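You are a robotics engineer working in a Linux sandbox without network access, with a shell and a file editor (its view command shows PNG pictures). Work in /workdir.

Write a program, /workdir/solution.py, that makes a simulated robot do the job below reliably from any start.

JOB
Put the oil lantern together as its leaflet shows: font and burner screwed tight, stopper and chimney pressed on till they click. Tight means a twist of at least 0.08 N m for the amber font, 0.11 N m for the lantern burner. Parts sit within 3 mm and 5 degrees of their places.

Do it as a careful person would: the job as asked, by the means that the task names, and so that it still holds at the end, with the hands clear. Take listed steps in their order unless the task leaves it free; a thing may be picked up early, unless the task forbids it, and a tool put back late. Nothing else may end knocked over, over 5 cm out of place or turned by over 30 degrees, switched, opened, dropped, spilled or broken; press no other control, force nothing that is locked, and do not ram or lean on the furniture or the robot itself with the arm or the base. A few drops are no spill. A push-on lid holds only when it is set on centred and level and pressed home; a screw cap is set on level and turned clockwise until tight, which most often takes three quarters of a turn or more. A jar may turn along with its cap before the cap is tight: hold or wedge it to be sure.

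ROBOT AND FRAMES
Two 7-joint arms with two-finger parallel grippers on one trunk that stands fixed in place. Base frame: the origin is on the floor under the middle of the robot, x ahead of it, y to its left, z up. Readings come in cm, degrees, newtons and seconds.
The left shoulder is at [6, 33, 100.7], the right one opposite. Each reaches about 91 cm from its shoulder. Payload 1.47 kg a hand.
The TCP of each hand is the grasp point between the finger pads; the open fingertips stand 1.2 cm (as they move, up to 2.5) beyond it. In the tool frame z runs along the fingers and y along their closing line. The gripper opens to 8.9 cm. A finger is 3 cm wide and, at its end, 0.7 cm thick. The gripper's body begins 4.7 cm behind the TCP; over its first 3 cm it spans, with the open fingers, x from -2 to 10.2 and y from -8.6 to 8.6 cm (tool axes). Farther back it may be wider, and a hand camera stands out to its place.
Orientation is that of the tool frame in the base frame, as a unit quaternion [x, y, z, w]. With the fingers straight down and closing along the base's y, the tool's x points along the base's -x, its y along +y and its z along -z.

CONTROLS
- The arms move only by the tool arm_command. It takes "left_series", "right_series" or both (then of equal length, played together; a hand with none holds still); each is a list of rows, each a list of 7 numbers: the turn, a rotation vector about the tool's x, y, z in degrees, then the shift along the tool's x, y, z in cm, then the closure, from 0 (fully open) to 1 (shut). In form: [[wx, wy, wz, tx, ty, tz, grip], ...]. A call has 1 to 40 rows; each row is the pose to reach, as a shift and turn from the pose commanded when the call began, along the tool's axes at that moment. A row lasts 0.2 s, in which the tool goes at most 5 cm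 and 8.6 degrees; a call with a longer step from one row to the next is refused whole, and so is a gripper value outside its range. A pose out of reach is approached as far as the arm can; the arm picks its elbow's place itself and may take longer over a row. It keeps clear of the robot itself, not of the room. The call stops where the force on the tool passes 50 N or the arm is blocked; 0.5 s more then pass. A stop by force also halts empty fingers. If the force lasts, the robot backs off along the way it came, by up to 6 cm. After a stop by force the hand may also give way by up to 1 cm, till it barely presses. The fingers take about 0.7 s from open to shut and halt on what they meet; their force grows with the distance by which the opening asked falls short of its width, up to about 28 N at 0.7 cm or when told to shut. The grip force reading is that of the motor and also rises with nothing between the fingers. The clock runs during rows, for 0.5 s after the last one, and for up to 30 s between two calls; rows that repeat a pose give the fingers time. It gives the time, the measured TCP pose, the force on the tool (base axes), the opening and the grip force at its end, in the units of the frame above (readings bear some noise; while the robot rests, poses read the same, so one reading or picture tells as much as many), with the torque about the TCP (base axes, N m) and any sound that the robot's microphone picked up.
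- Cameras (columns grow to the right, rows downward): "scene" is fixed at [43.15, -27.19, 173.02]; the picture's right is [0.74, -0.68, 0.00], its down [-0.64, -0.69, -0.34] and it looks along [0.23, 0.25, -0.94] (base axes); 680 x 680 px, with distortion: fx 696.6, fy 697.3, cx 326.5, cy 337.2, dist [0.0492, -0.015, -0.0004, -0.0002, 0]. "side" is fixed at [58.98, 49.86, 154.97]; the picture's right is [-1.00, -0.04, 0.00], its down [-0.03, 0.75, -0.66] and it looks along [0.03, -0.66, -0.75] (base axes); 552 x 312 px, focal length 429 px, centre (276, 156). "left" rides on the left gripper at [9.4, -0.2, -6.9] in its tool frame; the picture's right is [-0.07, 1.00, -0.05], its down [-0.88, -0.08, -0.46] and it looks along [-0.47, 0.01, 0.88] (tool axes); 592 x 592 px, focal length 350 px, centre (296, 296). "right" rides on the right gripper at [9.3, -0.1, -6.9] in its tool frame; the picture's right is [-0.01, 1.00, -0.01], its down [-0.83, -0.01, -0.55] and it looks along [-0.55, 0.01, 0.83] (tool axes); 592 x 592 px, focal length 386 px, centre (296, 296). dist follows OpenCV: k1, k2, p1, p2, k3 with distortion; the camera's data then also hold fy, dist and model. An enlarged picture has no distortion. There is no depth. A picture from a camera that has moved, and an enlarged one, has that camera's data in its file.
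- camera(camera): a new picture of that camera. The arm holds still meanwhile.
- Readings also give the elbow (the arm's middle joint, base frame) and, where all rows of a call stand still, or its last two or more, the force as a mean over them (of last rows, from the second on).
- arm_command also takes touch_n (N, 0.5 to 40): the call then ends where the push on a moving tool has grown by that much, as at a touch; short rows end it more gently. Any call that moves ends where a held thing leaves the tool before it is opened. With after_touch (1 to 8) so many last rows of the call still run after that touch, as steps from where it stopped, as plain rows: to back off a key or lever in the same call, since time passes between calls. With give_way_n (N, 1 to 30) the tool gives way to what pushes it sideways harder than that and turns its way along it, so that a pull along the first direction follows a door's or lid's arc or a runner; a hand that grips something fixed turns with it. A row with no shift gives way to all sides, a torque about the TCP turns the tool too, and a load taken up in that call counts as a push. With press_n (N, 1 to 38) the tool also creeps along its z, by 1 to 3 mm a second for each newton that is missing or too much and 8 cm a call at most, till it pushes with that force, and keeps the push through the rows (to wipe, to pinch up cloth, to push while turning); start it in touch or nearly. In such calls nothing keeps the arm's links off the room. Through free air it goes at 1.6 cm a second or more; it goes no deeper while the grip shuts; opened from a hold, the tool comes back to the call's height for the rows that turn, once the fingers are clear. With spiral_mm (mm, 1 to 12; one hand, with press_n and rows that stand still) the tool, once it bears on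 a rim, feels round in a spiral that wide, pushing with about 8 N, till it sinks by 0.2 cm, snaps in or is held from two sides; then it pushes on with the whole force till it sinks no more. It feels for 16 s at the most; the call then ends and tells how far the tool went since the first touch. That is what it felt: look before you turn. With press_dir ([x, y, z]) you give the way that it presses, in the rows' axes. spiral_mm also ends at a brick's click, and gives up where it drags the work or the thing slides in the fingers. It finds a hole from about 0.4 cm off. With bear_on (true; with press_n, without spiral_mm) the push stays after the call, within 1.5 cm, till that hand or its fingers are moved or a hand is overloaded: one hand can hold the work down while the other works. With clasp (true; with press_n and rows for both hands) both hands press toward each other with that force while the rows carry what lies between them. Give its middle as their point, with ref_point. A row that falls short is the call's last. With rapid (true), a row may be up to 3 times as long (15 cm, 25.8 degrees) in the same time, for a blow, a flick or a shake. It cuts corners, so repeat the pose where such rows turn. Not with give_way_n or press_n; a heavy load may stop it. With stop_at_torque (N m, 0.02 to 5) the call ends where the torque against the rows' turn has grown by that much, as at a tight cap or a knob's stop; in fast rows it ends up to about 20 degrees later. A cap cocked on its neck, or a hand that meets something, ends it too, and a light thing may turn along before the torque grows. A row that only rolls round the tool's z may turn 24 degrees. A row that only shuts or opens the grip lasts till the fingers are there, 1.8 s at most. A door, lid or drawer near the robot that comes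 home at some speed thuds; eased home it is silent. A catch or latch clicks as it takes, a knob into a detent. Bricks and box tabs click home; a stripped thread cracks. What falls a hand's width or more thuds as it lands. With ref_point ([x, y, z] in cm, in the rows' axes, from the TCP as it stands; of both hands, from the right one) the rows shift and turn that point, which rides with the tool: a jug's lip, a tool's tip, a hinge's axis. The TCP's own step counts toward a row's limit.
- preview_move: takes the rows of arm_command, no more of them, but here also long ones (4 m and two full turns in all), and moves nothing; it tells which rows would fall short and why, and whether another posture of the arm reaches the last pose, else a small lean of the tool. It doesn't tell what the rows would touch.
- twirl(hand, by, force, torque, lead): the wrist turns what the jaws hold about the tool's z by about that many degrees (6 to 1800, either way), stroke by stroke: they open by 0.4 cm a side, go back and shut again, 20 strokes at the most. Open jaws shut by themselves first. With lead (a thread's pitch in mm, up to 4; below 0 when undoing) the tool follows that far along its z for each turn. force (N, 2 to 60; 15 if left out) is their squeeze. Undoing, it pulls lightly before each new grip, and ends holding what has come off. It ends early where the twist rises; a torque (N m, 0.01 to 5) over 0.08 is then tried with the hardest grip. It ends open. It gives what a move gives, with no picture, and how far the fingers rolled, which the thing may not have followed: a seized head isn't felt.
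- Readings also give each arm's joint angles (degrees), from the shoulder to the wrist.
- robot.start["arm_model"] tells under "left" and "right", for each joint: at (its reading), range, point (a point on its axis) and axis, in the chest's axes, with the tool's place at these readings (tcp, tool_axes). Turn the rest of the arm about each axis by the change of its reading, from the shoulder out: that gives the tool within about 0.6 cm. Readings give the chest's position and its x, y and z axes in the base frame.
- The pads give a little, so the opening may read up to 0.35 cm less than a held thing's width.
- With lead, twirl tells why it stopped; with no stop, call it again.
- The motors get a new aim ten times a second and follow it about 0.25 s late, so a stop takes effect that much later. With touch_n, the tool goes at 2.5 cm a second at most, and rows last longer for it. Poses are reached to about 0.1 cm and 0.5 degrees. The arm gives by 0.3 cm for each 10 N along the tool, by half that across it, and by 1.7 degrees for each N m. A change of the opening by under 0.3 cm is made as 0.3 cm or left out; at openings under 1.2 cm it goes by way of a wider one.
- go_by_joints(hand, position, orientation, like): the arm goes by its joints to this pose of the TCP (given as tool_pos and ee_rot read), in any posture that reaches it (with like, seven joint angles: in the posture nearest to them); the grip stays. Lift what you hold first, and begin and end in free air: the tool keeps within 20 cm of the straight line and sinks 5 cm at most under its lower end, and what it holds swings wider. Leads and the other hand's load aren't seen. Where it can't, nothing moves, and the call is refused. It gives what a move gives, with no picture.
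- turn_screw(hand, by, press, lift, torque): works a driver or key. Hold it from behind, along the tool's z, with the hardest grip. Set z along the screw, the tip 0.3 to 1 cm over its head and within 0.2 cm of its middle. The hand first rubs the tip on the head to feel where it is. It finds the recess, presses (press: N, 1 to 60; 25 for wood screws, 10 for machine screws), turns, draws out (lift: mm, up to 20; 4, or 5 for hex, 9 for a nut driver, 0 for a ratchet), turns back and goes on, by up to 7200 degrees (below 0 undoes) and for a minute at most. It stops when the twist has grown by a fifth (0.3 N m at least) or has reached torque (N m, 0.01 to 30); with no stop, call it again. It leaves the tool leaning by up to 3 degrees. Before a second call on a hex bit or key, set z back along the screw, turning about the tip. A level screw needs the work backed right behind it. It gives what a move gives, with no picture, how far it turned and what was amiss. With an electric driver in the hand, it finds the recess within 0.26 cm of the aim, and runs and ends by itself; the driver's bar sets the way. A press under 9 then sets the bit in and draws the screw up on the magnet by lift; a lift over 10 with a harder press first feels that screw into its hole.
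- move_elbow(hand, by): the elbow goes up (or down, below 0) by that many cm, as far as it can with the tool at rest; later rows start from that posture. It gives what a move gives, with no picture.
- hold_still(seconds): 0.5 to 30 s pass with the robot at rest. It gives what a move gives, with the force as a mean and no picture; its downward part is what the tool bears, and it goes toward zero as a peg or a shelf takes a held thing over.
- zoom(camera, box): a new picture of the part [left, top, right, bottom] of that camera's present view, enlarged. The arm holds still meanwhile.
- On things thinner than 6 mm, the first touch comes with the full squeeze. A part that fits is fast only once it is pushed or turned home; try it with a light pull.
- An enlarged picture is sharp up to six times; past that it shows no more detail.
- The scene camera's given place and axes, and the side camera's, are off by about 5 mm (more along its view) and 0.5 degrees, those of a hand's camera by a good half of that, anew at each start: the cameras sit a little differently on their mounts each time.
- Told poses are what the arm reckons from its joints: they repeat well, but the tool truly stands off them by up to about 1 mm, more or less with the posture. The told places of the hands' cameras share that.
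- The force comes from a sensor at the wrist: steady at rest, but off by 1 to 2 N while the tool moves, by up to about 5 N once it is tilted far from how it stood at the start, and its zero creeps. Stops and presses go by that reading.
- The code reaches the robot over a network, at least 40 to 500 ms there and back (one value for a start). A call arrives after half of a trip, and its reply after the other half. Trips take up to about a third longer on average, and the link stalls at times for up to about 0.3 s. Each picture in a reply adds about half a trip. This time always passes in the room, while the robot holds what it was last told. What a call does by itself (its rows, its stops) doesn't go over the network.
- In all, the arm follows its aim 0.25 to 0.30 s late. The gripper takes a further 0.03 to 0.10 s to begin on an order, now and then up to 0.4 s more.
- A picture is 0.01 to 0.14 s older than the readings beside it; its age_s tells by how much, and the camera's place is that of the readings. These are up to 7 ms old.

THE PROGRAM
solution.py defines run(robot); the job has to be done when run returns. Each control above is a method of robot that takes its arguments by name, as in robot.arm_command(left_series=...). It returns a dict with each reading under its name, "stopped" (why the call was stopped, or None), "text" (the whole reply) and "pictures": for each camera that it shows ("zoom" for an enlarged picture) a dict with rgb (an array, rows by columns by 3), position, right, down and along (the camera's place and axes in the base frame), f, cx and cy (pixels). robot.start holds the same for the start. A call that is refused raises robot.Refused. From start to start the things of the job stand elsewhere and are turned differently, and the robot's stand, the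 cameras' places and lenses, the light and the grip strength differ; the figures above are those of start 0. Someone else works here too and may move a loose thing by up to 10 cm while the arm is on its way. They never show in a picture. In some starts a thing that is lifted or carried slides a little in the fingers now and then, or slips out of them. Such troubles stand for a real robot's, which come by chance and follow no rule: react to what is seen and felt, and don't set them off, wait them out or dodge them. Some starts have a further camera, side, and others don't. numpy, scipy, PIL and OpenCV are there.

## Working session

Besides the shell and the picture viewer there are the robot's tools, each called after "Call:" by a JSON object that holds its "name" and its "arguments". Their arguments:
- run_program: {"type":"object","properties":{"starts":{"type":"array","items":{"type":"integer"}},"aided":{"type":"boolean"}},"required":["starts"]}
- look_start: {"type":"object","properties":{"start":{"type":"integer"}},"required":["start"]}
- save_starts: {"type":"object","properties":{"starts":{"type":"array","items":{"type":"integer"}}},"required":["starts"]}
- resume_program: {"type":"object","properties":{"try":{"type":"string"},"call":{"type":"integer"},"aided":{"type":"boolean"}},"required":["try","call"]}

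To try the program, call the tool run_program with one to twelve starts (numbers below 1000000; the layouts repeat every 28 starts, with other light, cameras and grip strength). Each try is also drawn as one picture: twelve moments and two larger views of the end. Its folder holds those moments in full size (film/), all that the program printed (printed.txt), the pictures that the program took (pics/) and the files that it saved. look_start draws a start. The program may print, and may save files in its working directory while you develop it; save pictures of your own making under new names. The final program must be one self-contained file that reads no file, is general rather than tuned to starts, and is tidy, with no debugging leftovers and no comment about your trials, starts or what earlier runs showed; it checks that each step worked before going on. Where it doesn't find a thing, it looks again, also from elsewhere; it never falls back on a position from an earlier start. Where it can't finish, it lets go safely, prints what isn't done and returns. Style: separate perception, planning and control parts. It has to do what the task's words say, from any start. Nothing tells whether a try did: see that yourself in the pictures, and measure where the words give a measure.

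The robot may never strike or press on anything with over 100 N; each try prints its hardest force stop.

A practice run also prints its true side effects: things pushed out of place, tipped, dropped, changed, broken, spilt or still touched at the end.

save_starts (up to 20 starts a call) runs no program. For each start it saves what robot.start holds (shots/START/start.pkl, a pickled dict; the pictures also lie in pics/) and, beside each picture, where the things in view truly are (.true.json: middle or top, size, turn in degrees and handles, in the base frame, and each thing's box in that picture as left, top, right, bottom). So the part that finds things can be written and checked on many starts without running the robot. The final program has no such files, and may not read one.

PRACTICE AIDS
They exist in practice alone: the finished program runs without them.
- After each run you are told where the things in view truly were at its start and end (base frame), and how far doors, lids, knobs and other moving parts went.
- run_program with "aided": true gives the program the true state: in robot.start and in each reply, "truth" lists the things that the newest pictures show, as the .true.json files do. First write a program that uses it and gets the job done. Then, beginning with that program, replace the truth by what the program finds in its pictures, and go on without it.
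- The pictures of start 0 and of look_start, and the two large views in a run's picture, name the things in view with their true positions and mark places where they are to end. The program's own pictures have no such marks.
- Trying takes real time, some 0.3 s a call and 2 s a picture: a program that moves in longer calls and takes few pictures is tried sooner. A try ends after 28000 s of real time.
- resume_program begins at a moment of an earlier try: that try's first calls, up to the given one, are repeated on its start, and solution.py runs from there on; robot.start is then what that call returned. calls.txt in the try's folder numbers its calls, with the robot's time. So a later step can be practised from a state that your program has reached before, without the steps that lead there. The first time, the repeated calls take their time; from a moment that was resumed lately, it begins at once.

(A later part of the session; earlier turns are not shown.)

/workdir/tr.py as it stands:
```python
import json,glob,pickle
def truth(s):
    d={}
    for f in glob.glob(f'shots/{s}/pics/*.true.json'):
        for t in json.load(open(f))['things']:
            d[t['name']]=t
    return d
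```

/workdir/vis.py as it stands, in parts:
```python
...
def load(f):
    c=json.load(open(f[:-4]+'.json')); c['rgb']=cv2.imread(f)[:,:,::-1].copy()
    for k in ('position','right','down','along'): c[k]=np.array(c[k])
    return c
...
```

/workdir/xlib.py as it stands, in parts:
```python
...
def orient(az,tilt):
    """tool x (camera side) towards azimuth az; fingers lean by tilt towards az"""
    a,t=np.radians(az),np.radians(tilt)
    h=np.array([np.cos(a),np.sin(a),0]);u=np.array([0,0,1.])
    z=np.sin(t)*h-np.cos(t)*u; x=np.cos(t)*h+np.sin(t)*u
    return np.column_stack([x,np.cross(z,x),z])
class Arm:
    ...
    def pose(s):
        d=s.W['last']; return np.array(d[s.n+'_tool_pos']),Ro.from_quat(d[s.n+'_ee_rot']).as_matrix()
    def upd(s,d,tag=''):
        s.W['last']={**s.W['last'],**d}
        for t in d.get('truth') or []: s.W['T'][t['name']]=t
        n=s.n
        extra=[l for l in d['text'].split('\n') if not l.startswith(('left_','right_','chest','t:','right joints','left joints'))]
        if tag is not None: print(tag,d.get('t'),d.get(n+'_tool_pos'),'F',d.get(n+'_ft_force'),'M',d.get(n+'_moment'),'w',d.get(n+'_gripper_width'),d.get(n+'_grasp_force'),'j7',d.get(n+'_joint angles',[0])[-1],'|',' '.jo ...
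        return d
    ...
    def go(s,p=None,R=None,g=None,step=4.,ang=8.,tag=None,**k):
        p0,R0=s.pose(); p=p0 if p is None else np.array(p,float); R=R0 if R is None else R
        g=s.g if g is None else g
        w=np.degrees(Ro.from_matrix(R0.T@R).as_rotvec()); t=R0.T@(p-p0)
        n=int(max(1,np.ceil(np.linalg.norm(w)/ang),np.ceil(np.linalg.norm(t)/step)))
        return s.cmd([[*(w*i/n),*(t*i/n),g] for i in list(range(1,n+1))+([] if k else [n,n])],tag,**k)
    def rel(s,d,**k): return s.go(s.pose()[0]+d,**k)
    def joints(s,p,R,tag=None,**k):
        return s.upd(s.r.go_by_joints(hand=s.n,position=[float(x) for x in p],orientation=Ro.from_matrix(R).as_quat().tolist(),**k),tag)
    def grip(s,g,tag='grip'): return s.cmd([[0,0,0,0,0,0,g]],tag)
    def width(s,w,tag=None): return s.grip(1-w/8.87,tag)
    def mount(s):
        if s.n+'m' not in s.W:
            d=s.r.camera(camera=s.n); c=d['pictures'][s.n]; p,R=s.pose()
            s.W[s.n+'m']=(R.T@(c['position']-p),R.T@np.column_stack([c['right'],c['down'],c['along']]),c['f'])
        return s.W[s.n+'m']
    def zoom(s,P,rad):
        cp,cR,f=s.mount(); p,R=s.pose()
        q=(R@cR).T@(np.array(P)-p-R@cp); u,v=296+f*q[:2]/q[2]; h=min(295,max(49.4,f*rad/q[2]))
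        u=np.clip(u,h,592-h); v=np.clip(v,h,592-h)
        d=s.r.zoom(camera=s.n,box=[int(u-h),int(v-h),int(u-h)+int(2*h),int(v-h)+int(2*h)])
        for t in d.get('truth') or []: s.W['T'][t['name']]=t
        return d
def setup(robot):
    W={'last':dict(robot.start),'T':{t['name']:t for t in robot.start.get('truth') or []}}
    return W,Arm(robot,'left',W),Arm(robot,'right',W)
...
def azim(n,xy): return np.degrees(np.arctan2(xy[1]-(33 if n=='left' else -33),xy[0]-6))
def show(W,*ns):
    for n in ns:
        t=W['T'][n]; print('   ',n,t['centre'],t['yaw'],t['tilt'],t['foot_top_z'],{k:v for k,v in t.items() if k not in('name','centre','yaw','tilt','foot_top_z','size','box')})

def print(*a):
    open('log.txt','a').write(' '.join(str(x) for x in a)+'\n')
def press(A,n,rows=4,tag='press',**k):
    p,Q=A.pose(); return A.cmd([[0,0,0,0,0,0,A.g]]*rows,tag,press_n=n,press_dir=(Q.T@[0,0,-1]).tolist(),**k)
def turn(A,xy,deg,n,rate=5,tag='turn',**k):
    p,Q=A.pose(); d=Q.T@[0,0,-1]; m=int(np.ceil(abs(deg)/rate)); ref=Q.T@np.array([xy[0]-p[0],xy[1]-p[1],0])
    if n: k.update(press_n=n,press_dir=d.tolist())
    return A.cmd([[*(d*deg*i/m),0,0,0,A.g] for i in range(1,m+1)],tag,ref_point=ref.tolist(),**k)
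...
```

Call:
{"name": "resume_program", "arguments": {"try": "008_start19", "call": 82, "aided": true}}

```text
start 19: the program ran to its end; ended at 320 s after 77 calls; force stops 0; side effects: none; picture: runs/011_start19/film.png
truly, at the start (base frame, cm): lantern foot middle [75.9, -15.7, 75.5], turned -116.0 degrees; shade ring middle [61.6, -11.8, 75.1], turned -102.0 degrees; round wick middle [63.3, 5.6, 75.4], turned -100.0 degrees; flame spreader middle [64.8, 2.9, 74.9], turned -88.0 degrees; opal shade middle [68.6, -31.5, 77.5], turned -90.0 degrees; amber font middle [75.3, 3.1, 76.8], turned 177.0 degrees; filler stopper middle [55.1, 14.1, 74.5], turned 32.0 degrees; lantern burner middle [58.4, 9.7, 76.3], turned -49.0 degrees; glass chimney middle [56.6, -25.9, 79.9], turned 175.0 degrees; burner holder middle [60.0, 8.5, 73.7], turned -49.0 degrees; red peg light middle [62.5, 17.7, 75.3], turned -174.0 degrees; yellow peg light middle [62.1, 21.0, 75.3], turned -174.0 degrees; red peg light middle [61.8, 24.4, 75.3], turned -174.0 degrees; blue peg light middle [66.2, 18.1, 75.3], turned -174.0 degrees
truly, at the end (base frame, cm): lantern foot middle [71.5, -18.7, 75.5], turned 158.0 degrees; shade ring middle [64.3, -14.6, 76.0], turned 105.0 degrees; round wick middle [63.2, 5.6, 75.4], turned -100.0 degrees; flame spreader middle [64.8, 3.0, 74.9], turned -88.0 degrees; opal shade middle [68.6, -31.5, 77.5], turned -90.0 degrees; amber font middle [71.5, -18.7, 80.8], turned 21.0 degrees; filler stopper middle [74.4, -17.6, 83.4], turned 8.0 degrees; lantern burner middle [62.7, -13.4, 75.4], turned -107.0 degrees; glass chimney middle [56.6, -25.9, 79.9], turned 175.0 degrees; burner holder middle [59.9, 8.5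, 73.7], turned -49.0 degrees; red peg light middle [62.5, 17.7, 75.3], turned -174.0 degrees; blue peg light middle [66.2, 18.1, 75.3], turned -174.0 degrees; lantern leaflet middle [97.0, -7.8, 86.5], turned -97.0 degrees; yellow peg light middle [62.1, 21.0, 75.3], turned -174.0 degrees; red peg light middle [65.9, 21.4, 75.3], turned -174.0 degrees; yellow peg light middle [61.1, 31.1, 75.3], turned -174.0 degrees
```

```bash
cd /workdir; ./lg | cut -c1-170
```

```text
/workdir/runs/011_start19
159 319.8 s camera
at 213.6 [59.89, -6.94, 77.83] F [-0.5, 0.4, 0.1] M [-0.06, -0.09, 0.0] w 2.4 0.1 j7 9.0 | 
grip 214.9 [59.91, -6.92, 77.88] F [-0.4, 0.7, 0.3] M [-0.08, -0.14, 0.01] w 1.08 28.0 j7 9.0 | 
lift 217.1 [59.88, -6.93, 79.42] F [-0.8, 0.4, -0.8] M [-0.02, -0.11, 0.0] w 1.08 27.9 j7 8.9 | 
    shade ring [61.6, -11.7, 76.6] -102.0 0 [74.6, 78.6] {}
align [0. 0. 0.] 222.9 [69.81, -14.06, 90.16] F [-1.1, 0.0, -0.8] M [0.05, -0.15, 0.0] w 1.08 28.0 j7 -1.5 | 
    shade ring [71.5, -18.8, 87.4] -102.0 0 [85.4, 89.3] {}
down 228.7 [69.76, -14.06, 89.05] F [-1.2, 0.1, -0.9] M [0.02, -0.16, 0.0] w 1.08 28.3 j7 -1.4 | stopped in row 24 (right hand): the force on the tool changed by as much 
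goal [ 69.76517606 -14.05118608  88.7279863 ]
    shade ring [71.5, -18.8, 86.2] -102.0 0 [84.3, 88.2] {}
    shade ring [71.5, -18.7, 86.0] -103.0 0 [84.1, 87.9] {}
    lantern foot [71.5, -18.8, 75.5] 159.0 0 [73.2, 77.9] {}
at 238.1 [58.39, 9.74, 78.64] F [-0.8, 0.5, 0.1] M [-0.07, -0.12, 0.0] w 6.72 0.0 j7 4.7 | 
grip 239.9 [58.39, 9.74, 78.67] F [-0.9, -0.2, 0.2] M [-0.02, -0.12, 0.0] w 4.92 27.8 j7 4.6 | 
lift 242.0 [58.4, 9.72, 80.16] F [-1.0, 0.1, -1.1] M [-0.02, -0.16, 0.0] w 4.92 28.1 j7 4.4 | 
over 249.0 [71.56, -18.84, 89.9] F [-1.2, 0.1, -1.1] M [-0.02, -0.18, 0.0] w 4.92 27.3 j7 -122.1 | 
    lantern burner [71.6, -18.8, 87.6] 54.0 1 [84.8, 90.4] {}
down 252.3 [71.58, -18.84, 89.51] F [-1.0, -0.2, 0.5] M [0.04, -0.16, 0.0] w 4.92 27.9 j7 -122.0 | stopped in row 13 (right hand): the force on the tool changed by as muc
goal [ 71.53       -18.9         89.41342963]
    lantern burner [71.6, -18.7, 87.2] 54.0 1 [84.4, 90.0] {}
turn 258.5 [71.56, -18.89, 89.52] F [-0.8, 0.0, 3.5] M [-0.09, -0.19, 0.01] w 4.92 27.8 j7 132.6 | 
    lantern burner [71.6, -18.8, 87.2] 144.0 0 [84.4, 90.0] {}
    lantern foot [71.5, -18.8, 75.5] 159.0 0 [73.2, 77.9] {}
turn 269.0 [71.53, -18.73, 87.66] F [-1.9, 0.4, 1.7] M [-0.04, -0.17, 0.01] w 0.0 22.5 j7 -4.0 | stopped in row 10 (right hand): the torque grew by the amount asked; the 
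    lantern burner [69.7, -14.5, 84.6] -162.0 89 [81.3, 88.0] {}
    lantern foot [71.5, -18.7, 75.5] 158.0 0 [73.2, 77.9] {}
press 275.7 [71.67, -18.82, 87.73] F [0.9, 0.1, 3.9] M [0.01, -0.17, -0.01] w 0.0 22.7 j7 -132.4 | 
-128.5 [0.6, -0.3, 4.2] -0.01 [158.0, 21.0, -128.0, 1.0] [80.8, 88.8] None
-124.7 [-0.9, -0.7, 4.2] 0.01 [158.0, 21.0, -131.0, -2.0] [80.8, 88.8] None
-121.1 [0.1, 0.0, 4.1] 0.01 [158.0, 21.0, -133.0, -3.0] [80.9, 89.0] None
-117.2 [-0.2, -0.5, 3.9] 0.01 [158.0, 21.0, -136.0, -9.0] [80.7, 88.7] None
-113.3 [-0.3, -0.3, 3.7] 0.01 [158.0, 21.0, -138.0, -10.0] [80.8, 88.7] None
-109.8 [-1.9, -0.7, 4.3] 0.01 [158.0, 21.0, -138.0, -7.0] [80.9, 89.0] None
-106.1 [-0.2, 0.0, 4.1] 0.01 [158.0, 21.0, -140.0, -12.0] [80.7, 88.7] None
-102.4 [0.1, -0.6, 4.4] 0.01 [158.0, 21.0, -140.0, -11.0] [80.8, 88.8] None
-98.5 [-1.4, -0.2, 4.1] -0.01 [158.0, 21.0, -142.0, -11.0] [80.8, 88.9] None
-94.9 [-1.5, -0.1, 4.0] 0.01 [158.0, 21.0, -143.0, -14.0] [80.7, 88.6] None
-90.9 [-1.3, -0.7, 3.5] 0.02 [158.0, 21.0, -144.0, -16.0] [80.7, 88.6] None
-87.4 [0.1, -0.4, 4.1] 0.01 [158.0, 21.0, -145.0, -16.0] [80.7, 88.7] None
-83.7 [-0.6, -0.4, 3.7] 0.02 [158.0, 21.0, -145.0, -11.0] [81.0, 89.2] None
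-80.2 [-0.2, -0.1, 3.9] 0.01 [158.0, 21.0, -147.0, -18.0] [80.7, 88.6] None
-76.1 [-1.2, 0.0, 3.7] 0.01 [158.0, 21.0, -147.0, -16.0] [80.8, 88.8] None
-72.4 [-2.1, -1.2, 3.9] 0.0 [158.0, 21.0, -150.0, -19.0] [80.8, 88.8] None
-68.9 [-1.1, -1.5, 3.8] 0.0 [158.0, 21.0, -154.0, -23.0] [80.7, 88.8] None
-64.9 [-0.9, -1.2, 3.2] 0.01 [158.0, 21.0, -156.0, -19.0] [81.1, 89.4] None
-61.1 [-1.2, -0.4, 3.2] 0.0 [158.0, 21.0, -157.0, -19.0] [81.1, 89.6] None
-57.5 [-1.0, -0.5, 3.5] 0.0 [158.0, 21.0, -158.0, -19.0] [81.1, 89.6] None
-53.8 [-0.9, -0.4, 4.0] 0.01 [158.0, 21.0, -160.0, -23.0] [81.0, 89.3] None
-49.9 [-1.3, -0.7, 3.6] 0.0 [158.0, 21.0, -163.0, -24.0] [81.2, 89.7] None
-46.1 [-0.5, -0.8, 2.9] 0.0 [158.0, 21.0, -167.0, -21.0] [81.5, 90.1] None
-42.5 [-0.1, -0.3, 3.8] 0.0 [158.0, 21.0, -170.0, -22.0] [81.6, 90.3] None
-38.7 [-0.7, 0.3, 3.1] -0.01 [158.0, 21.0, -174.0, -18.0] [82.0, 90.7] None
-34.9 [-1.4, 0.1, 3.4] 0.01 [158.0, 21.0, -175.0, -14.0] [82.2, 91.0] None
-31.2 [-1.2, 0.2, 3.9] 0.01 [158.0, 21.0, -176.0, -15.0] [82.3, 91.0] None
-27.4 [-0.9, 0.3, 3.7] 0.02 [158.0, 21.0, -177.0, -16.0] [82.3, 91.0] None
-23.5 [0.3, 0.2, 3.1] 0.01 [158.0, 21.0, -179.0, -18.0] [82.3, 91.0] None
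-19.6 [-1.5, 0.0, 5.2] 0.02 [158.0, 21.0, 179.0, -20.0] [82.3, 91.0] None
lift 309.9 [71.54, -18.8, 88.04] F [-1.6, 0.3, -0.1] M [-0.08, -0.2, 0.0] w 0.0 23.2 j7 -19.7 | 
down 316.8 [62.52, -13.02, 86.66] F [-1.0, 0.5, 0.0] M [-0.07, -0.15, -0.01] w 0.0 22.6 j7 -11.8 | 
grip 318.1 [62.51, -13.02, 86.64] F [-1.0, 0.4, 0.1] M [-0.06, -0.15, -0.01] w 6.72 0.1 j7 -11.8 | 
    lantern foot [71.5, -18.7, 75.5] 158.0 0 [73.2, 77.9] {}
    amber font [71.5, -18.7, 80.8] 21.0 0 [77.1, 84.4] {}
    shade ring [64.3, -14.6, 76.0] 105.0 37 [69.7, 82.4] {}
    lantern burner [62.7, -13.4, 75.4] -107.0 75 [71.3, 79.4] {}
```

```bash
cd /workdir && ls runs/011_start19/film; sed -n 112,122p runs/011_start19/calls.txt; cat > e1.py <<'E'
def run(robot):
    W,L,R=setup(robot); T=W['T']; s=1.032
    z=73.16
    p,Q=R.pose(); print(p)
    L.joints([58,6,95],orient(-62,40))
    L.go([64,-3,87],orient(-62,75),tag='L')
    P=[71.5,-18.8,85]
    R.rel([0,0,1.5]); L.zoom(P,3);R.rel([0,0,-1.5])
    R.rel([0,0,-1.4],step=.05,touch_n=3,tag='down'); L.zoom(P,2.5); show(W,'lantern burner','amber font')
    press(R,8,spiral_mm=2);  L.zoom(P,2.5); show(W,'lantern burner','amber font')
    for i in range(3):
        turn(R,R.pose()[0],90,8,rate=8,stop_at_torque=.1);L.zoom(P,2.5); show(W,'lantern burner')
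    R.width(7); L.zoom(P,2.5); show(W,'lantern burner')
    for i in range(3):
        turn(R,R.pose()[0],-90,0,rate=8); show(W,'lantern burner')
    R.grip(1)
    turn(R,R.pose()[0],270,8,rate=8,stop_at_torque=.1);L.zoom(P,2.5); show(W,'lantern burner')
E
cat xlib.py e1.py > solution.py
```

```text
00_204s.png
01_207s.png
02_218s.png
03_230s.png
04_244s.png
05_258s.png
06_258s.png
07_273s.png
08_288s.png
09_303s.png
10_320s.png
11_320s.png
112 252.3 s arm_command
113 253.8 s arm_command
114 258.5 s arm_command
115 259.6 s arm_command
116 263.1 s arm_command
117 264.7 s arm_command
118 266.2 s arm_command
119 269.0 s arm_command
120 270.5 s arm_command
121 272.6 s arm_command
122 274.2 s arm_command
```

Call:
{"name": "resume_program", "arguments": {"try": "011_start19", "call": 111, "aided": true}}

```text
start 19: the program ran to its end; ended at 310 s after 24 calls; force stops 0; side effects: oil burner is still touched; picture: runs/012_start19/film.png
truly, at the start (base frame, cm): lantern foot middle [75.9, -15.7, 75.5], turned -116.0 degrees; shade ring middle [61.6, -11.8, 75.1], turned -102.0 degrees; round wick middle [63.3, 5.6, 75.4], turned -100.0 degrees; flame spreader middle [64.8, 2.9, 74.9], turned -88.0 degrees; opal shade middle [68.6, -31.5, 77.5], turned -90.0 degrees; amber font middle [75.3, 3.1, 76.8], turned 177.0 degrees; filler stopper middle [55.1, 14.1, 74.5], turned 32.0 degrees; lantern burner middle [58.4, 9.7, 76.3], turned -49.0 degrees; glass chimney middle [56.6, -25.9, 79.9], turned 175.0 degrees; burner holder middle [60.0, 8.5, 73.7], turned -49.0 degrees; red peg light middle [62.5, 17.7, 75.3], turned -174.0 degrees; yellow peg light middle [62.1, 21.0, 75.3], turned -174.0 degrees; red peg light middle [61.8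, 24.4, 75.3], turned -174.0 degrees; blue peg light middle [66.2, 18.1, 75.3], turned -174.0 degrees
truly, at the end (base frame, cm): lantern foot middle [72.1, -18.8, 75.6], turned 134.0 degrees; shade ring middle [72.1, -18.6, 86.1], turned 48.0 degrees; round wick middle [63.2, 5.6, 75.4], turned -100.0 degrees; flame spreader middle [64.8, 3.0, 74.9], turned -88.0 degrees; opal shade middle [68.6, -31.5, 77.5], turned -90.0 degrees; amber font middle [72.1, -18.7, 80.8], turned -4.0 degrees; filler stopper middle [75.2, -18.9, 83.4], turned -17.0 degrees; lantern burner middle [71.7, -18.5, 86.6], turned -100.0 degrees; glass chimney middle [56.6, -25.9, 79.9], turned 175.0 degrees; burner holder middle [59.9, 8.5, 73.7], turned -49.0 degrees; red peg light middle [62.5, 17.7, 75.3], turned -174.0 degrees; blue peg light middle [66.2, 18.1, 75.3], turned -174.0 degrees; yellow peg light middle [62.1, 21.0, 75.3], turned -174.0 degrees; red peg light middle [65.9, 21.4, 75.3], turned -174.0 degrees; lantern leaflet middle [97.0, -7.8, 86.5], turned -97.0 degrees; red peg light middle [61.8, 24.4, 75.3], turned -174.0 degrees
```

```bash
cd /workdir; ./lg | cut -c1-170; ./mz 4 400 0 8
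```

```text
/workdir/runs/012_start19
135 310.2 s zoom
[ 71.55 -18.87  89.9 ]
L 253.6 [64.03, -2.97, 86.96] F [0.0, -1.1, -0.1] M [0.01, 0.0, 0.08] w 8.88 0.1 j7 -149.6 | 
down 259.9 [71.58, -18.87, 89.52] F [-1.3, 0.3, 0.5] M [-0.05, -0.21, 0.01] w 4.92 27.9 j7 -122.1 | stopped in row 13 (right hand): the force on the tool changed by as mu
    lantern burner [71.6, -18.8, 87.2] 54.0 1 [84.4, 90.0] {}
    amber font [71.5, -18.8, 80.8] 20.0 0 [77.1, 84.4] {}
press 277.5 [71.79, -19.05, 89.07] F [-3.2, -5.9, 8.2] M [-0.1, -0.23, 0.04] w 4.92 27.4 j7 -121.4 | the right tool went since the first touch: [0.16, -0.15, -0.45]
    lantern burner [71.8, -19.0, 86.8] 54.0 0 [84.0, 89.6] {}
    amber font [71.5, -18.8, 80.8] 20.0 0 [77.1, 84.5] {}
turn 280.9 [71.64, -18.8, 89.15] F [-5.0, -3.6, 7.4] M [-0.07, -0.15, 0.02] w 4.92 27.5 j7 -37.5 | 
    lantern burner [71.6, -18.7, 86.9] -35.0 2 [84.1, 89.8] {}
turn 284.4 [71.53, -18.05, 89.09] F [-4.2, 4.8, 6.7] M [-0.01, -0.14, 0.02] w 4.92 27.4 j7 47.3 | 
    lantern burner [71.5, -17.9, 86.8] -125.0 1 [84.0, 89.7] {}
turn 287.7 [71.94, -18.22, 89.08] F [4.0, 3.5, 6.2] M [0.08, -0.23, 0.01] w 4.92 27.4 j7 132.4 | 
    lantern burner [72.0, -18.1, 86.8] 145.0 2 [84.0, 89.7] {}
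    lantern burner [72.4, -17.8, 86.7] 146.0 0 [83.9, 89.4] {}
turn 293.4 [71.64, -18.51, 88.38] F [1.1, 1.9, -1.1] M [-0.01, -0.21, -0.01] w 6.99 0.1 j7 47.0 | 
    lantern burner [72.3, -17.8, 86.7] 149.0 0 [83.9, 89.4] {}
turn 296.5 [71.66, -18.6, 88.36] F [1.3, 0.2, -1.4] M [-0.09, -0.19, -0.01] w 6.99 0.1 j7 -36.9 | 
    lantern burner [72.3, -17.8, 86.7] 161.0 0 [83.9, 89.4] {}
turn 299.6 [71.66, -18.47, 88.4] F [0.8, 2.1, 0.3] M [0.0, -0.18, -0.01] w 7.05 0.8 j7 -120.8 | 
    lantern burner [72.2, -17.8, 86.7] 164.0 0 [83.9, 89.4] {}
grip 301.4 [71.63, -18.13, 88.9] F [-1.0, 4.5, 5.3] M [0.14, -0.24, 0.0] w 4.92 28.1 j7 -121.1 | 
turn 310.1 [71.76, -19.07, 88.83] F [-2.2, -5.1, 8.5] M [0.06, 0.07, -0.01] w 4.92 27.9 j7 132.4 | 
    lantern burner [71.7, -18.5, 86.6] -100.0 1 [83.8, 89.4] {}
8 zooms
```

View /workdir/v/a.png

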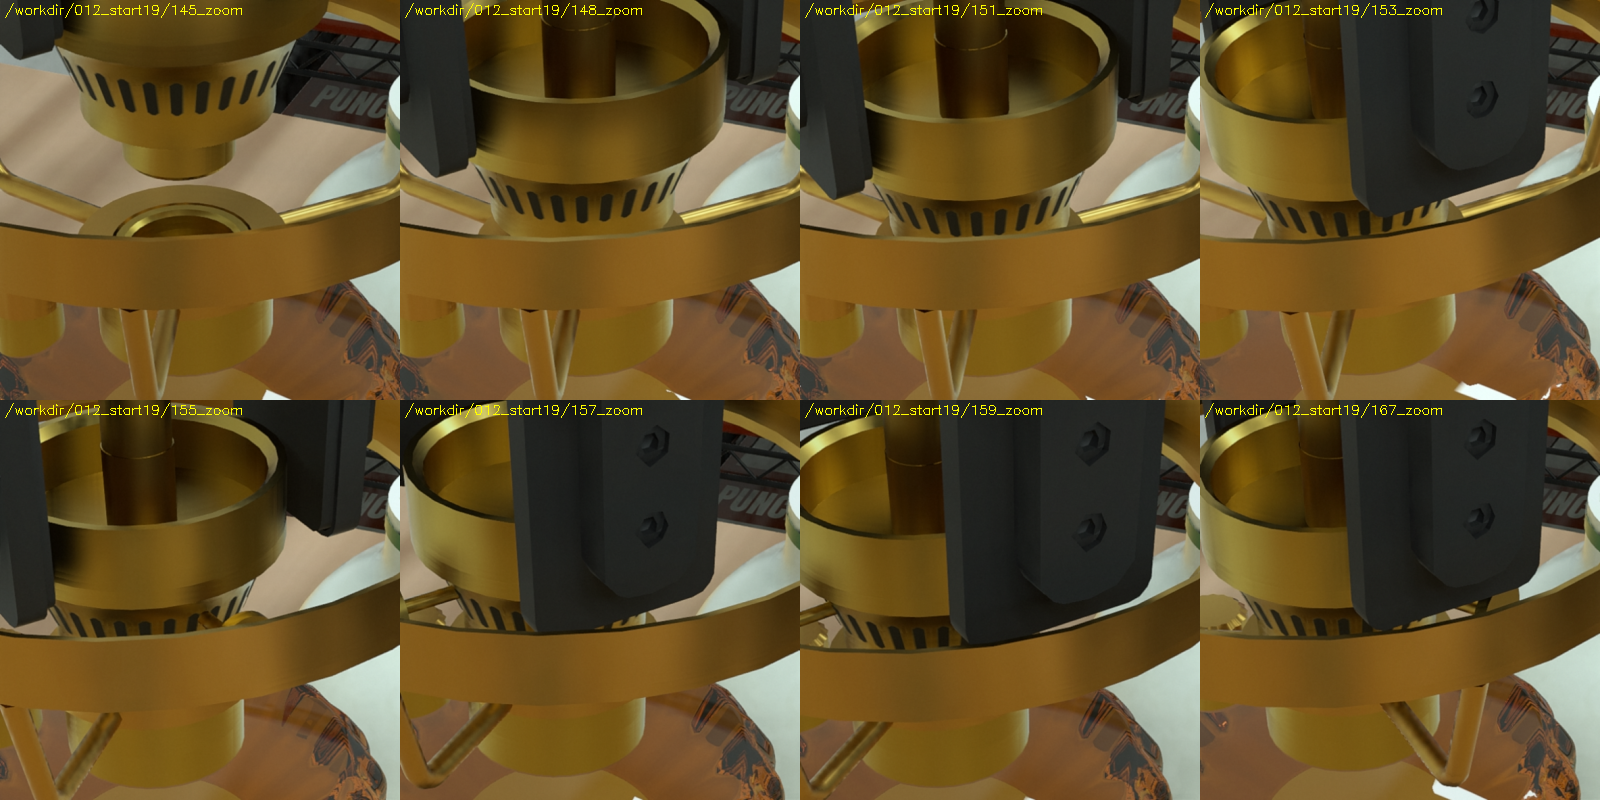

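```bash
cd /workdir
cat > site.py_ <<'E'
from tr import *
import numpy as np
from scipy.spatial import ConvexHull
for s in range(28):
    d=truth(s); P=lambda n:np.array(d[n]['centre'][:2]); k=d['glass chimney']['size'][2]/13
    S=np.array([6,33 if s==2 else -33])
    G=np.stack(np.meshgrid(np.arange(40,90,.25),np.arange(-50,40,.25)),-1).reshape(-1,2)
    a,b=P('filler stopper'),P('flame spreader'); u=(b-a)/np.linalg.norm(b-a); m=(a+b)/2; v=np.array([-u[1],u[0]])
    pts=[m+i*9.1*u+j*2.7*v for i in(-1,1) for j in (-1,1)]
    for n,r in [('lantern foot',4.9),('amber font',4.3),('shade ring',5.6),('opal shade',5.9),('glass chimney',2.7)]:
        pts+=[P(n)+r*np.array([np.cos(t),np.sin(t)]) for t in np.arange(0,6.28,.3)]
    E=ConvexHull(pts).equations; inside=-(G@E[:,:2].T+E[:,2]).max(1)
    D=lambda n:np.linalg.norm(G-P(n),axis=1)
    hd=np.hypot(np.maximum(abs((G-m)@u)-9.1*k,0),np.maximum(abs((G-m)@v)-2.7*k,0))
    out=[]
    for rr in (10.6,9.5):
        ok=(inside>3.5)&(D('shade ring')>rr*k)&(D('opal shade')>10.9*k)&(D('glass chimney')>9*k)&(D('amber font')>9.5*k)&(hd>5.5*k)
        dist=np.linalg.norm(G-S,axis=1); c=np.maximum(dist,66)+.01*D('lantern foot'); i=np.argmin(np.where(ok,c,999))
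        out.append('%.1f mv %.1f'%(dist[i],D('lantern foot')[i]))
    print(s,out,'| spacing',np.round([np.linalg.norm(b-a)/k,(P('lantern burner')-a)@u/k,(P('round wick')-a)@u/k,(P('round wick')-a)@v/k],1), np.round((P('burner holder')-a)@u/k,1) if 'burner holder' in d else '')
E
python3 site.py_
cat > e1.py <<'E'
def run(robot):
    W,L,R=setup(robot); T=W['T']
    C=lambda n:np.array(T[n]['centre'])
    z=T['lantern foot']['foot_top_z'][0]
    A,B=(L,R) if C('lantern burner')[1]>20 else (R,L); sg=1 if A is L else -1
    B.joints([28,-sg*42,108],orient(-sg*10,0),tag='park'); A.joints([50,sg*25,z+28],orient(-sg*15,0),tag='ready')
    meta=[]
    def shot(tag,d):
        c=d['pictures']['zoom']; l=W['last']
        meta.append(dict(tag=tag,pic=c,pos=l[A.n+'_tool_pos'],rot=l[A.n+'_ee_rot'],w=l[A.n+'_gripper_width'],joints=l[A.n+'_joint angles'],T={k:dict(v) for k,v in T.items()},keys=list(d)))
    def settle(): A.upd(robot.hold_still(seconds=.6),None)
    A.mount()
    for g in (0,.6):
        A.grip(g,None); settle()
        if g==0:
            for y in (-4.5,4.5):
                p,Q=A.pose(); shot('finger',A.zoom(p+Q@[0,y,0],3))
        else:
            p,Q=A.pose(); shot('finger',A.zoom(p+Q@[0,0,1],3.5))
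    A.grip(0,None)
    for n,rad in [('lantern foot',5.8),('amber font',4.6),('filler stopper',1.5),('lantern burner',3.3),('round wick',1.5),('flame spreader',1.5),('shade ring',6.5),('opal shade',6.5),('glass chimney',4)]:
        c=C(n); top=T[n]['foot_top_z'][1]; a0=azim(A.n,c); far=np.hypot(c[0]-6,c[1]-33*sg); tl=float(np.clip((far-68)*2.6,0,38))
        aim=np.array([c[0],c[1],top-min(2,(top-c[2]))]); h=max(top+5.5,z+11)
        views=[(a0,15,[3,0,z+21-aim[2]]),(a0,tl,[0,0,max(h,z+15)-aim[2]]),(a0+(85 if tl<12 else 40),tl,[0,0,max(h,z+16)-aim[2]]),(a0-(85 if tl<12 else 40),tl,[0,0,max(h,z+16)-aim[2]])]
        if top<z+7 and n!='shade ring' and n!='lantern foot': views.append((a0,tl,[0,0,z+8.5-aim[2]]))
        for az,t,q in views:
            Q=orient(az,t); A.go(aim-Q@q,Q); settle(); shot(n,A.zoom(aim,rad))
        A.go([*A.pose()[0][:2],z+20],orient(a0,max(15,tl)))
    pickle.dump(meta,open('meta.pkl','wb'))
E
cat xlib.py e1.py > solution.py
```

```text
0 ['65.9 mv 4.9', '65.9 mv 4.9'] | spacing [14.4  5.3 10.6 -1.6] 7.3
1 ['66.0 mv 0.5', '66.0 mv 0.5'] | spacing [14.4  5.2 11.4 -1.9] 7.2
2 ['65.9 mv 8.7', '65.9 mv 8.7'] | spacing [14.4  5.2 11.6  0.1] 
3 ['65.9 mv 1.6', '65.9 mv 1.6'] | spacing [14.5  5.3  9.9  0.6] 7.3
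4 ['66.0 mv 6.1', '66.0 mv 6.1'] | spacing [14.4  5.3  9.8 -0.7] 7.2
5 ['64.6 mv 0.1', '64.6 mv 0.1'] | spacing [14.5  5.2 10.3 -0.9] 7.2
6 ['66.0 mv 7.7', '65.9 mv 6.4'] | spacing [14.5  5.3  9.9 -0.4] 7.3
7 ['66.0 mv 5.0', '66.0 mv 5.0'] | spacing [14.5  5.3 10.1 -0.3] 7.2
8 ['66.0 mv 6.8', '66.0 mv 6.8'] | spacing [14.4  5.3 10.8 -1.2] 7.2
9 ['66.0 mv 5.0', '66.0 mv 5.0'] | spacing [14.3  5.2 10.6  0.8] 7.2
10 ['65.8 mv 10.5', '65.9 mv 9.2'] | spacing [14.4  5.3 11.5  0.6] 7.2
11 ['58.9 mv 17.2', '59.7 mv 15.9'] | spacing [14.4  5.3 10.7 -1. ] 7.2
12 ['66.0 mv 1.7', '66.0 mv 1.7'] | spacing [14.4  5.3 10.1  0.6] 7.2
13 ['65.9 mv 8.7', '66.0 mv 7.6'] | spacing [14.4  5.2 11.3 -1.2] 7.2
14 ['66.0 mv 3.9', '66.0 mv 3.9'] | spacing [14.3  5.5 10.6  0.6] 7.2
15 ['65.9 mv 2.2', '65.9 mv 2.2'] | spacing [14.5  5.5 10.   0.9] 7.3
16 ['65.9 mv 3.7', '65.9 mv 3.7'] | spacing [14.5  5.3 10.6  0. ] 
17 ['66.0 mv 3.3', '66.0 mv 3.3'] | spacing [14.4  5.3 11.1  0.9] 7.2
18 ['66.0 mv 5.0', '66.0 mv 5.0'] | spacing [14.4  5.2 12.  -1.9] 7.2
19 ['65.9 mv 6.3', '66.0 mv 6.0'] | spacing [14.4  5.3 11.4  0.6] 7.2
20 ['65.9 mv 5.7', '65.9 mv 5.7'] | spacing [14.5  5.4 11.7  1. ] 7.3
21 ['66.0 mv 2.0', '66.0 mv 2.0'] | spacing [14.4  5.2 10.3  0.7] 7.1
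22 ['65.9 mv 6.2', '66.0 mv 5.6'] | spacing [14.5  5.3 10.7 -2. ] 7.2
23 ['66.0 mv 3.7', '66.0 mv 3.7'] | spacing [14.4  5.3  9.6  1.2] 7.2
24 ['65.9 mv 2.0', '65.9 mv 2.0'] | spacing [14.4  5.3 10.4 -1.8] 7.2
25 ['65.9 mv 1.6', '65.9 mv 1.6'] | spacing [14.4  5.3  9.6 -1.3] 7.2
26 ['66.0 mv 4.8', '66.0 mv 4.8'] | spacing [14.5  5.3  9.8 -1.6] 7.2
27 ['66.0 mv 3.2', '66.0 mv 3.2'] | spacing [14.5  5.4 11.2 -0.8] 7.3
```

Call:
{"name": "run_program", "arguments": {"starts": [0,2,5,11], "aided": true}}

```text
start 0: the program ran to its end; ended at 207 s after 140 calls; force stops 0; side effects: none; picture: runs/013_start0/film.png
truly, at the start (base frame, cm): lantern foot middle [73.2, -10.7, 76.0], turned -137.0 degrees; shade ring middle [56.2, -11.7, 75.6], turned -106.0 degrees; round wick middle [59.4, 1.4, 75.9], turned -154.0 degrees; flame spreader middle [62.4, -1.5, 75.4], turned 145.0 degrees; opal shade middle [71.5, -25.7, 77.9], turned -116.0 degrees; amber font middle [79.2, 3.9, 77.3], turned 104.0 degrees; filler stopper middle [56.8, 11.8, 75.0], turned -60.0 degrees; lantern burner middle [58.5, 6.8, 76.8], turned -67.0 degrees; glass chimney middle [58.5, -28.6, 80.2], turned -174.0 degrees; burner holder middle [59.6, 5.1, 74.3], turned -67.0 degrees; red peg light middle [58.6, 23.8, 75.7], turned -169.0 degrees; yellow peg light middle [58.0, 26.9, 75.7], turned -169.0 degrees; blue peg light middle [62.1, 24.4, 75.7], turned -169.0 degrees; red peg light middle [57.5, 30.0, 75.7], turned -169.0 degrees; red peg light middle [61.5, 27.6, 75.7], turned -169.0 degrees; blue peg light middle [56.9, 33.2, 75.7], turned -169.0 degrees
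truly, at the end (base frame, cm): lantern foot middle [73.2, -10.7, 76.0], turned -137.0 degrees; shade ring middle [56.2, -11.7, 75.6], turned -106.0 degrees; round wick middle [59.4, 1.4, 75.9], turned -154.0 degrees; flame spreader middle [62.4, -1.5, 75.4], turned 145.0 degrees; opal shade middle [71.5, -25.7, 77.9], turned -116.0 degrees; amber font middle [79.2, 3.9, 77.3], turned 104.0 degrees; filler stopper middle [56.8, 11.8, 75.0], turned -60.0 degrees; lantern burner middle [58.5, 6.8, 76.8], turned -67.0 degrees; glass chimney middle [58.5, -28.6, 80.2], turned -174.0 degrees; burner holder middle [59.6, 5.1, 74.3], turned -67.0 degrees; yellow peg light middle [56.3, 36.3, 75.7], turned -169.0 degrees; blue peg light middle [56.9, 33.2, 75.7], turned -169.0 degrees; lantern leaflet middle [100.1, -15.8, 87.4], turned -107.0 degrees

start 2: the program ran to its end; ended at 195 s after 140 calls; force stops 0; side effects: none; picture: runs/013_start2/film.png
truly, at the start (base frame, cm): lantern foot middle [71.2, -3.3, 75.8], turned -110.0 degrees; shade ring middle [53.4, 8.9, 75.4], turned -137.0 degrees; round wick middle [68.5, 20.3, 75.7], turned -68.0 degrees; flame spreader middle [66.4, 18.3, 75.1], turned 42.0 degrees; opal shade middle [47.9, -15.6, 77.7], turned -141.0 degrees; amber font middle [83.6, 15.8, 77.1], turned 114.0 degrees; filler stopper middle [76.7, 29.0, 74.7], turned -146.0 degrees; lantern burner middle [72.7, 25.4, 76.6], turned -136.0 degrees; glass chimney middle [45.4, 2.0, 80.1], turned 119.0 degrees; lantern leaflet middle [81.2, -20.8, 87.0], turned -137.0 degrees
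truly, at the end (base frame, cm): lantern foot middle [71.2, -3.3, 75.8], turned -110.0 degrees; shade ring middle [53.4, 8.9, 75.4], turned -137.0 degrees; round wick middle [68.5, 20.3, 75.7], turned -68.0 degrees; flame spreader middle [66.4, 18.3, 75.1], turned 42.0 degrees; opal shade middle [47.9, -15.6, 77.7], turned -141.0 degrees; amber font middle [83.6, 15.8, 77.1], turned 114.0 degrees; filler stopper middle [76.7, 29.0, 74.7], turned -146.0 degrees; lantern burner middle [72.7, 25.4, 76.6], turned -136.0 degrees; glass chimney middle [45.4, 2.0, 80.1], turned 119.0 degrees; burner holder middle [71.6, 23.7, 74.0], turned -134.0 degrees; lantern leaflet middle [81.2, -20.8, 87.0], turned -137.0 degrees

start 5: the program ran to its end; ended at 202 s after 140 calls; force stops 0; side effects: none; picture: runs/013_start5/film.png
truly, at the start (base frame, cm): lantern foot middle [68.9, -18.7, 77.2], turned -86.0 degrees; shade ring middle [53.7, -16.2, 76.7], turned -99.0 degrees; round wick middle [53.1, 1.4, 77.1], turned -68.0 degrees; flame spreader middle [53.6, -3.0, 76.5], turned -178.0 degrees; opal shade middle [70.0, 3.1, 79.1], turned -133.0 degrees; amber font middle [65.5, -38.0, 78.5], turned 156.0 degrees; filler stopper middle [55.1, 11.9, 76.1], turned 123.0 degrees; lantern burner middle [54.2, 6.6, 78.0], turned -119.0 degrees; glass chimney middle [55.9, -26.2, 81.5], turned 166.0 degrees; burner holder middle [54.4, 4.5, 75.3], turned -96.0 degrees; red peg light middle [63.6, 28.8, 76.9], turned -143.0 degrees; blue peg light middle [61.6, 31.5, 76.9], turned -143.0 degrees; yellow peg light middle [65.5, 26.2, 76.9], turned -143.0 degrees; yellow peg light middle [59.7, 34.1, 76.9], turned -143.0 degrees; red peg light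 middle [67.5, 23.5, 76.9], turned -143.0 degrees; peg holder middle [65.1, 29.9, 75.5], turned -53.0 degrees
truly, at the end (base frame, cm): lantern foot middle [68.9, -18.7, 77.2], turned -86.0 degrees; shade ring middle [53.7, -16.2, 76.7], turned -99.0 degrees; round wick middle [53.1, 1.4, 77.1], turned -68.0 degrees; flame spreader middle [53.6, -3.0, 76.5], turned -178.0 degrees; opal shade middle [73.6, 8.6, 79.1], turned -133.0 degrees; amber font middle [65.5, -38.0, 78.5], turned 156.0 degrees; filler stopper middle [55.1, 11.9, 76.1], turned 123.0 degrees; lantern burner middle [54.2, 6.6, 78.0], turned -119.0 degrees; glass chimney middle [55.9, -26.2, 81.5], turned 166.0 degrees; burner holder middle [54.4, 4.5, 75.3], turned -96.0 degrees; lantern leaflet middle [92.9, -14.2, 89.0], turned -91.0 degrees; top star middle [60.1, 51.1, 78.1], turned -88.0 degrees; yellow peg light middle [59.7, 34.1, 76.9], turned -143.0 degrees

start 11: the program ran to its end; ended at 251 s after 140 calls; force stops 0; side effects: none; picture: runs/013_start11/film.png
truly, at the start (base frame, cm): lantern foot middle [74.8, -6.3, 76.2], turned -73.0 degrees; shade ring middle [61.4, -8.3, 75.8], turned -78.0 degrees; round wick middle [56.7, 5.1, 76.2], turned 146.0 degrees; flame spreader middle [58.2, 1.5, 75.6], turned -97.0 degrees; opal shade middle [73.5, -23.2, 78.2], turned -68.0 degrees; amber font middle [71.0, 10.1, 77.5], turned 167.0 degrees; filler stopper middle [56.4, 16.0, 75.2], turned 37.0 degrees; lantern burner middle [56.7, 10.6, 77.0], turned -68.0 degrees; glass chimney middle [54.0, -18.1, 80.5], turned -164.0 degrees; burner holder middle [57.3, 8.7, 74.4], turned -83.0 degrees; red peg light middle [55.1, 33.2, 76.2], turned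 146.0 degrees; blue peg light middle [58.5, 31.0, 76.2], turned 146.0 degrees; yellow peg light middle [57.1, 36.2, 76.2], turned 146.0 degrees; lantern leaflet middle [95.9, -14.1, 86.4], turned -72.0 degrees; red peg light middle [60.5, 33.9, 76.2], turned 146.0 degrees
truly, at the end (base frame, cm): lantern foot middle [74.8, -6.3, 76.2], turned -73.0 degrees; shade ring middle [55.9, -8.1, 75.8], turned -78.0 degrees; round wick middle [56.7, 5.1, 76.2], turned 146.0 degrees; flame spreader middle [58.2, 1.5, 75.6], turned -97.0 degrees; opal shade middle [73.5, -23.2, 78.2], turned -68.0 degrees; amber font middle [71.0, 10.1, 77.5], turned 167.0 degrees; filler stopper middle [56.4, 16.0, 75.2], turned 37.0 degrees; lantern burner middle [56.7, 10.6, 77.0], turned -68.0 degrees; glass chimney middle [54.0, -18.1, 80.5], turned -164.0 degrees; burner holder middle [57.3, 8.7, 74.4], turned -83.0 degrees; red peg light middle [55.1, 33.2, 76.2], turned 146.0 degrees; lantern leaflet middle [95.9, -14.1, 86.4], turned -72.0 degrees; yellow peg light middle [57.1, 36.2, 76.2], turned 146.0 degrees; red peg light middle [59.1, 39.2, 76.2], turned 146.0 degrees
```

```bash
cd /workdir; ls runs; ls -la runs/013*
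```

```text
003_start19
004_start19
005_start19
006_start19
007_start19
008_start19
009_start19
010_start19
011_start19
012_start19
013_start0
013_start11
013_start2
013_start5
runs/013_start0:
total 45504
drwxr-xr-x  4 agent agent     4096 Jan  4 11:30 .
drwxr-xr-x 16 agent agent     4096 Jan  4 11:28 ..
-rw-r--r--  1 agent agent     2829 Jan  1  1970 calls.txt
drwxr-xr-x  2 agent agent     4096 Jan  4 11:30 film
-rw-r--r--  1 agent agent  1236975 Jan  1  1970 film.png
-rw-r--r--  1 agent agent      189 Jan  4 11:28 log.txt
-rw-r--r--  1 agent agent 45325116 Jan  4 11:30 meta.pkl
drwxr-xr-x  2 agent agent     4096 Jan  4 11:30 pics
-rw-r--r--  1 agent agent        0 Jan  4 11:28 printed.txt
-rw-r--r--  1 agent agent     6673 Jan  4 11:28 solution.py

runs/013_start11:
total 45380
drwxr-xr-x  4 agent agent     4096 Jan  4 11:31 .
drwxr-xr-x 16 agent agent     4096 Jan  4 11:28 ..
-rw-r--r--  1 agent agent     2842 Jan  1  1970 calls.txt
drwxr-xr-x  2 agent agent     4096 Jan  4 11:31 film
-rw-r--r--  1 agent agent  1103879 Jan  1  1970 film.png
-rw-r--r--  1 agent agent      194 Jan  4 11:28 log.txt
-rw-r--r--  1 agent agent 45327003 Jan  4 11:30 meta.pkl
drwxr-xr-x  2 agent agent     4096 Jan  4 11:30 pics
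-rw-r--r--  1 agent agent        0 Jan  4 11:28 printed.txt
-rw-r--r--  1 agent agent     6673 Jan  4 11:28 solution.py

runs/013_start2:
total 45372
drwxr-xr-x  4 agent agent     4096 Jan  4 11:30 .
drwxr-xr-x 16 agent agent     4096 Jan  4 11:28 ..
-rw-r--r--  1 agent agent     2820 Jan  1  1970 calls.txt
drwxr-xr-x  2 agent agent     4096 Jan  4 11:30 film
-rw-r--r--  1 agent agent  1099810 Jan  1  1970 film.png
-rw-r--r--  1 agent agent      193 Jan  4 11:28 log.txt
-rw-r--r--  1 agent agent 45324341 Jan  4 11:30 meta.pkl
drwxr-xr-x  2 agent agent     4096 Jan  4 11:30 pics
-rw-r--r--  1 agent agent        0 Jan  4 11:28 printed.txt
-rw-r--r--  1 agent agent     6673 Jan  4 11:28 solution.py

runs/013_start5:
total 45488
drwxr-xr-x  4 agent agent     4096 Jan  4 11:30 .
drwxr-xr-x 16 agent agent     4096 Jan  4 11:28 ..
-rw-r--r--  1 agent agent     2830 Jan  1  1970 calls.txt
drwxr-xr-x  2 agent agent     4096 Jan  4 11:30 film
-rw-r--r--  1 agent agent  1219258 Jan  1  1970 film.png
-rw-r--r--  1 agent agent      194 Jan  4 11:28 log.txt
-rw-r--r--  1 agent agent 45322842 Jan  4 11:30 meta.pkl
drwxr-xr-x  2 agent agent     4096 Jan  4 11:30 pics
-rw-r--r--  1 agent agent        0 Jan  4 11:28 printed.txt
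-rw-r--r--  1 agent agent     6673 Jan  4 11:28 solution.py
```

```bash
cd /workdir && df -h . | tail -1
python3 -c "
import pickle,cv2,numpy as np
rows=[]
for s in (0,11):
    M=pickle.load(open(f'runs/013_start{s}/meta.pkl','rb'))
    rows.append(np.hstack([(255*(m['pic']['rgb'][:,:,::-1]/255.)**.55).astype(np.uint8) for m in M[:3]]))
print(M[0]['keys'],[m['w'] for m in M[:3]])
cv2.imwrite('v/a.png',np.vstack(rows))
M=pickle.load(open(f'runs/013_start0/meta.pkl','rb'))[3:]
ims=[cv2.resize(m['pic']['rgb'][:,:,::-1],(240,240),interpolation=cv2.INTER_AREA) for m in M]
cv2.imwrite('v/b.png',np.vstack([np.hstack(ims[i:i+8]) for i in range(0,40,8)]))
"
```

```text
/dev/vda        252G  1.9G   80G   3% /
['stopped', 'text', '2.49 times; it has an f, cx and cy of its own', 'truth', 'pictures'] [8.88, 8.88, 3.56]
```

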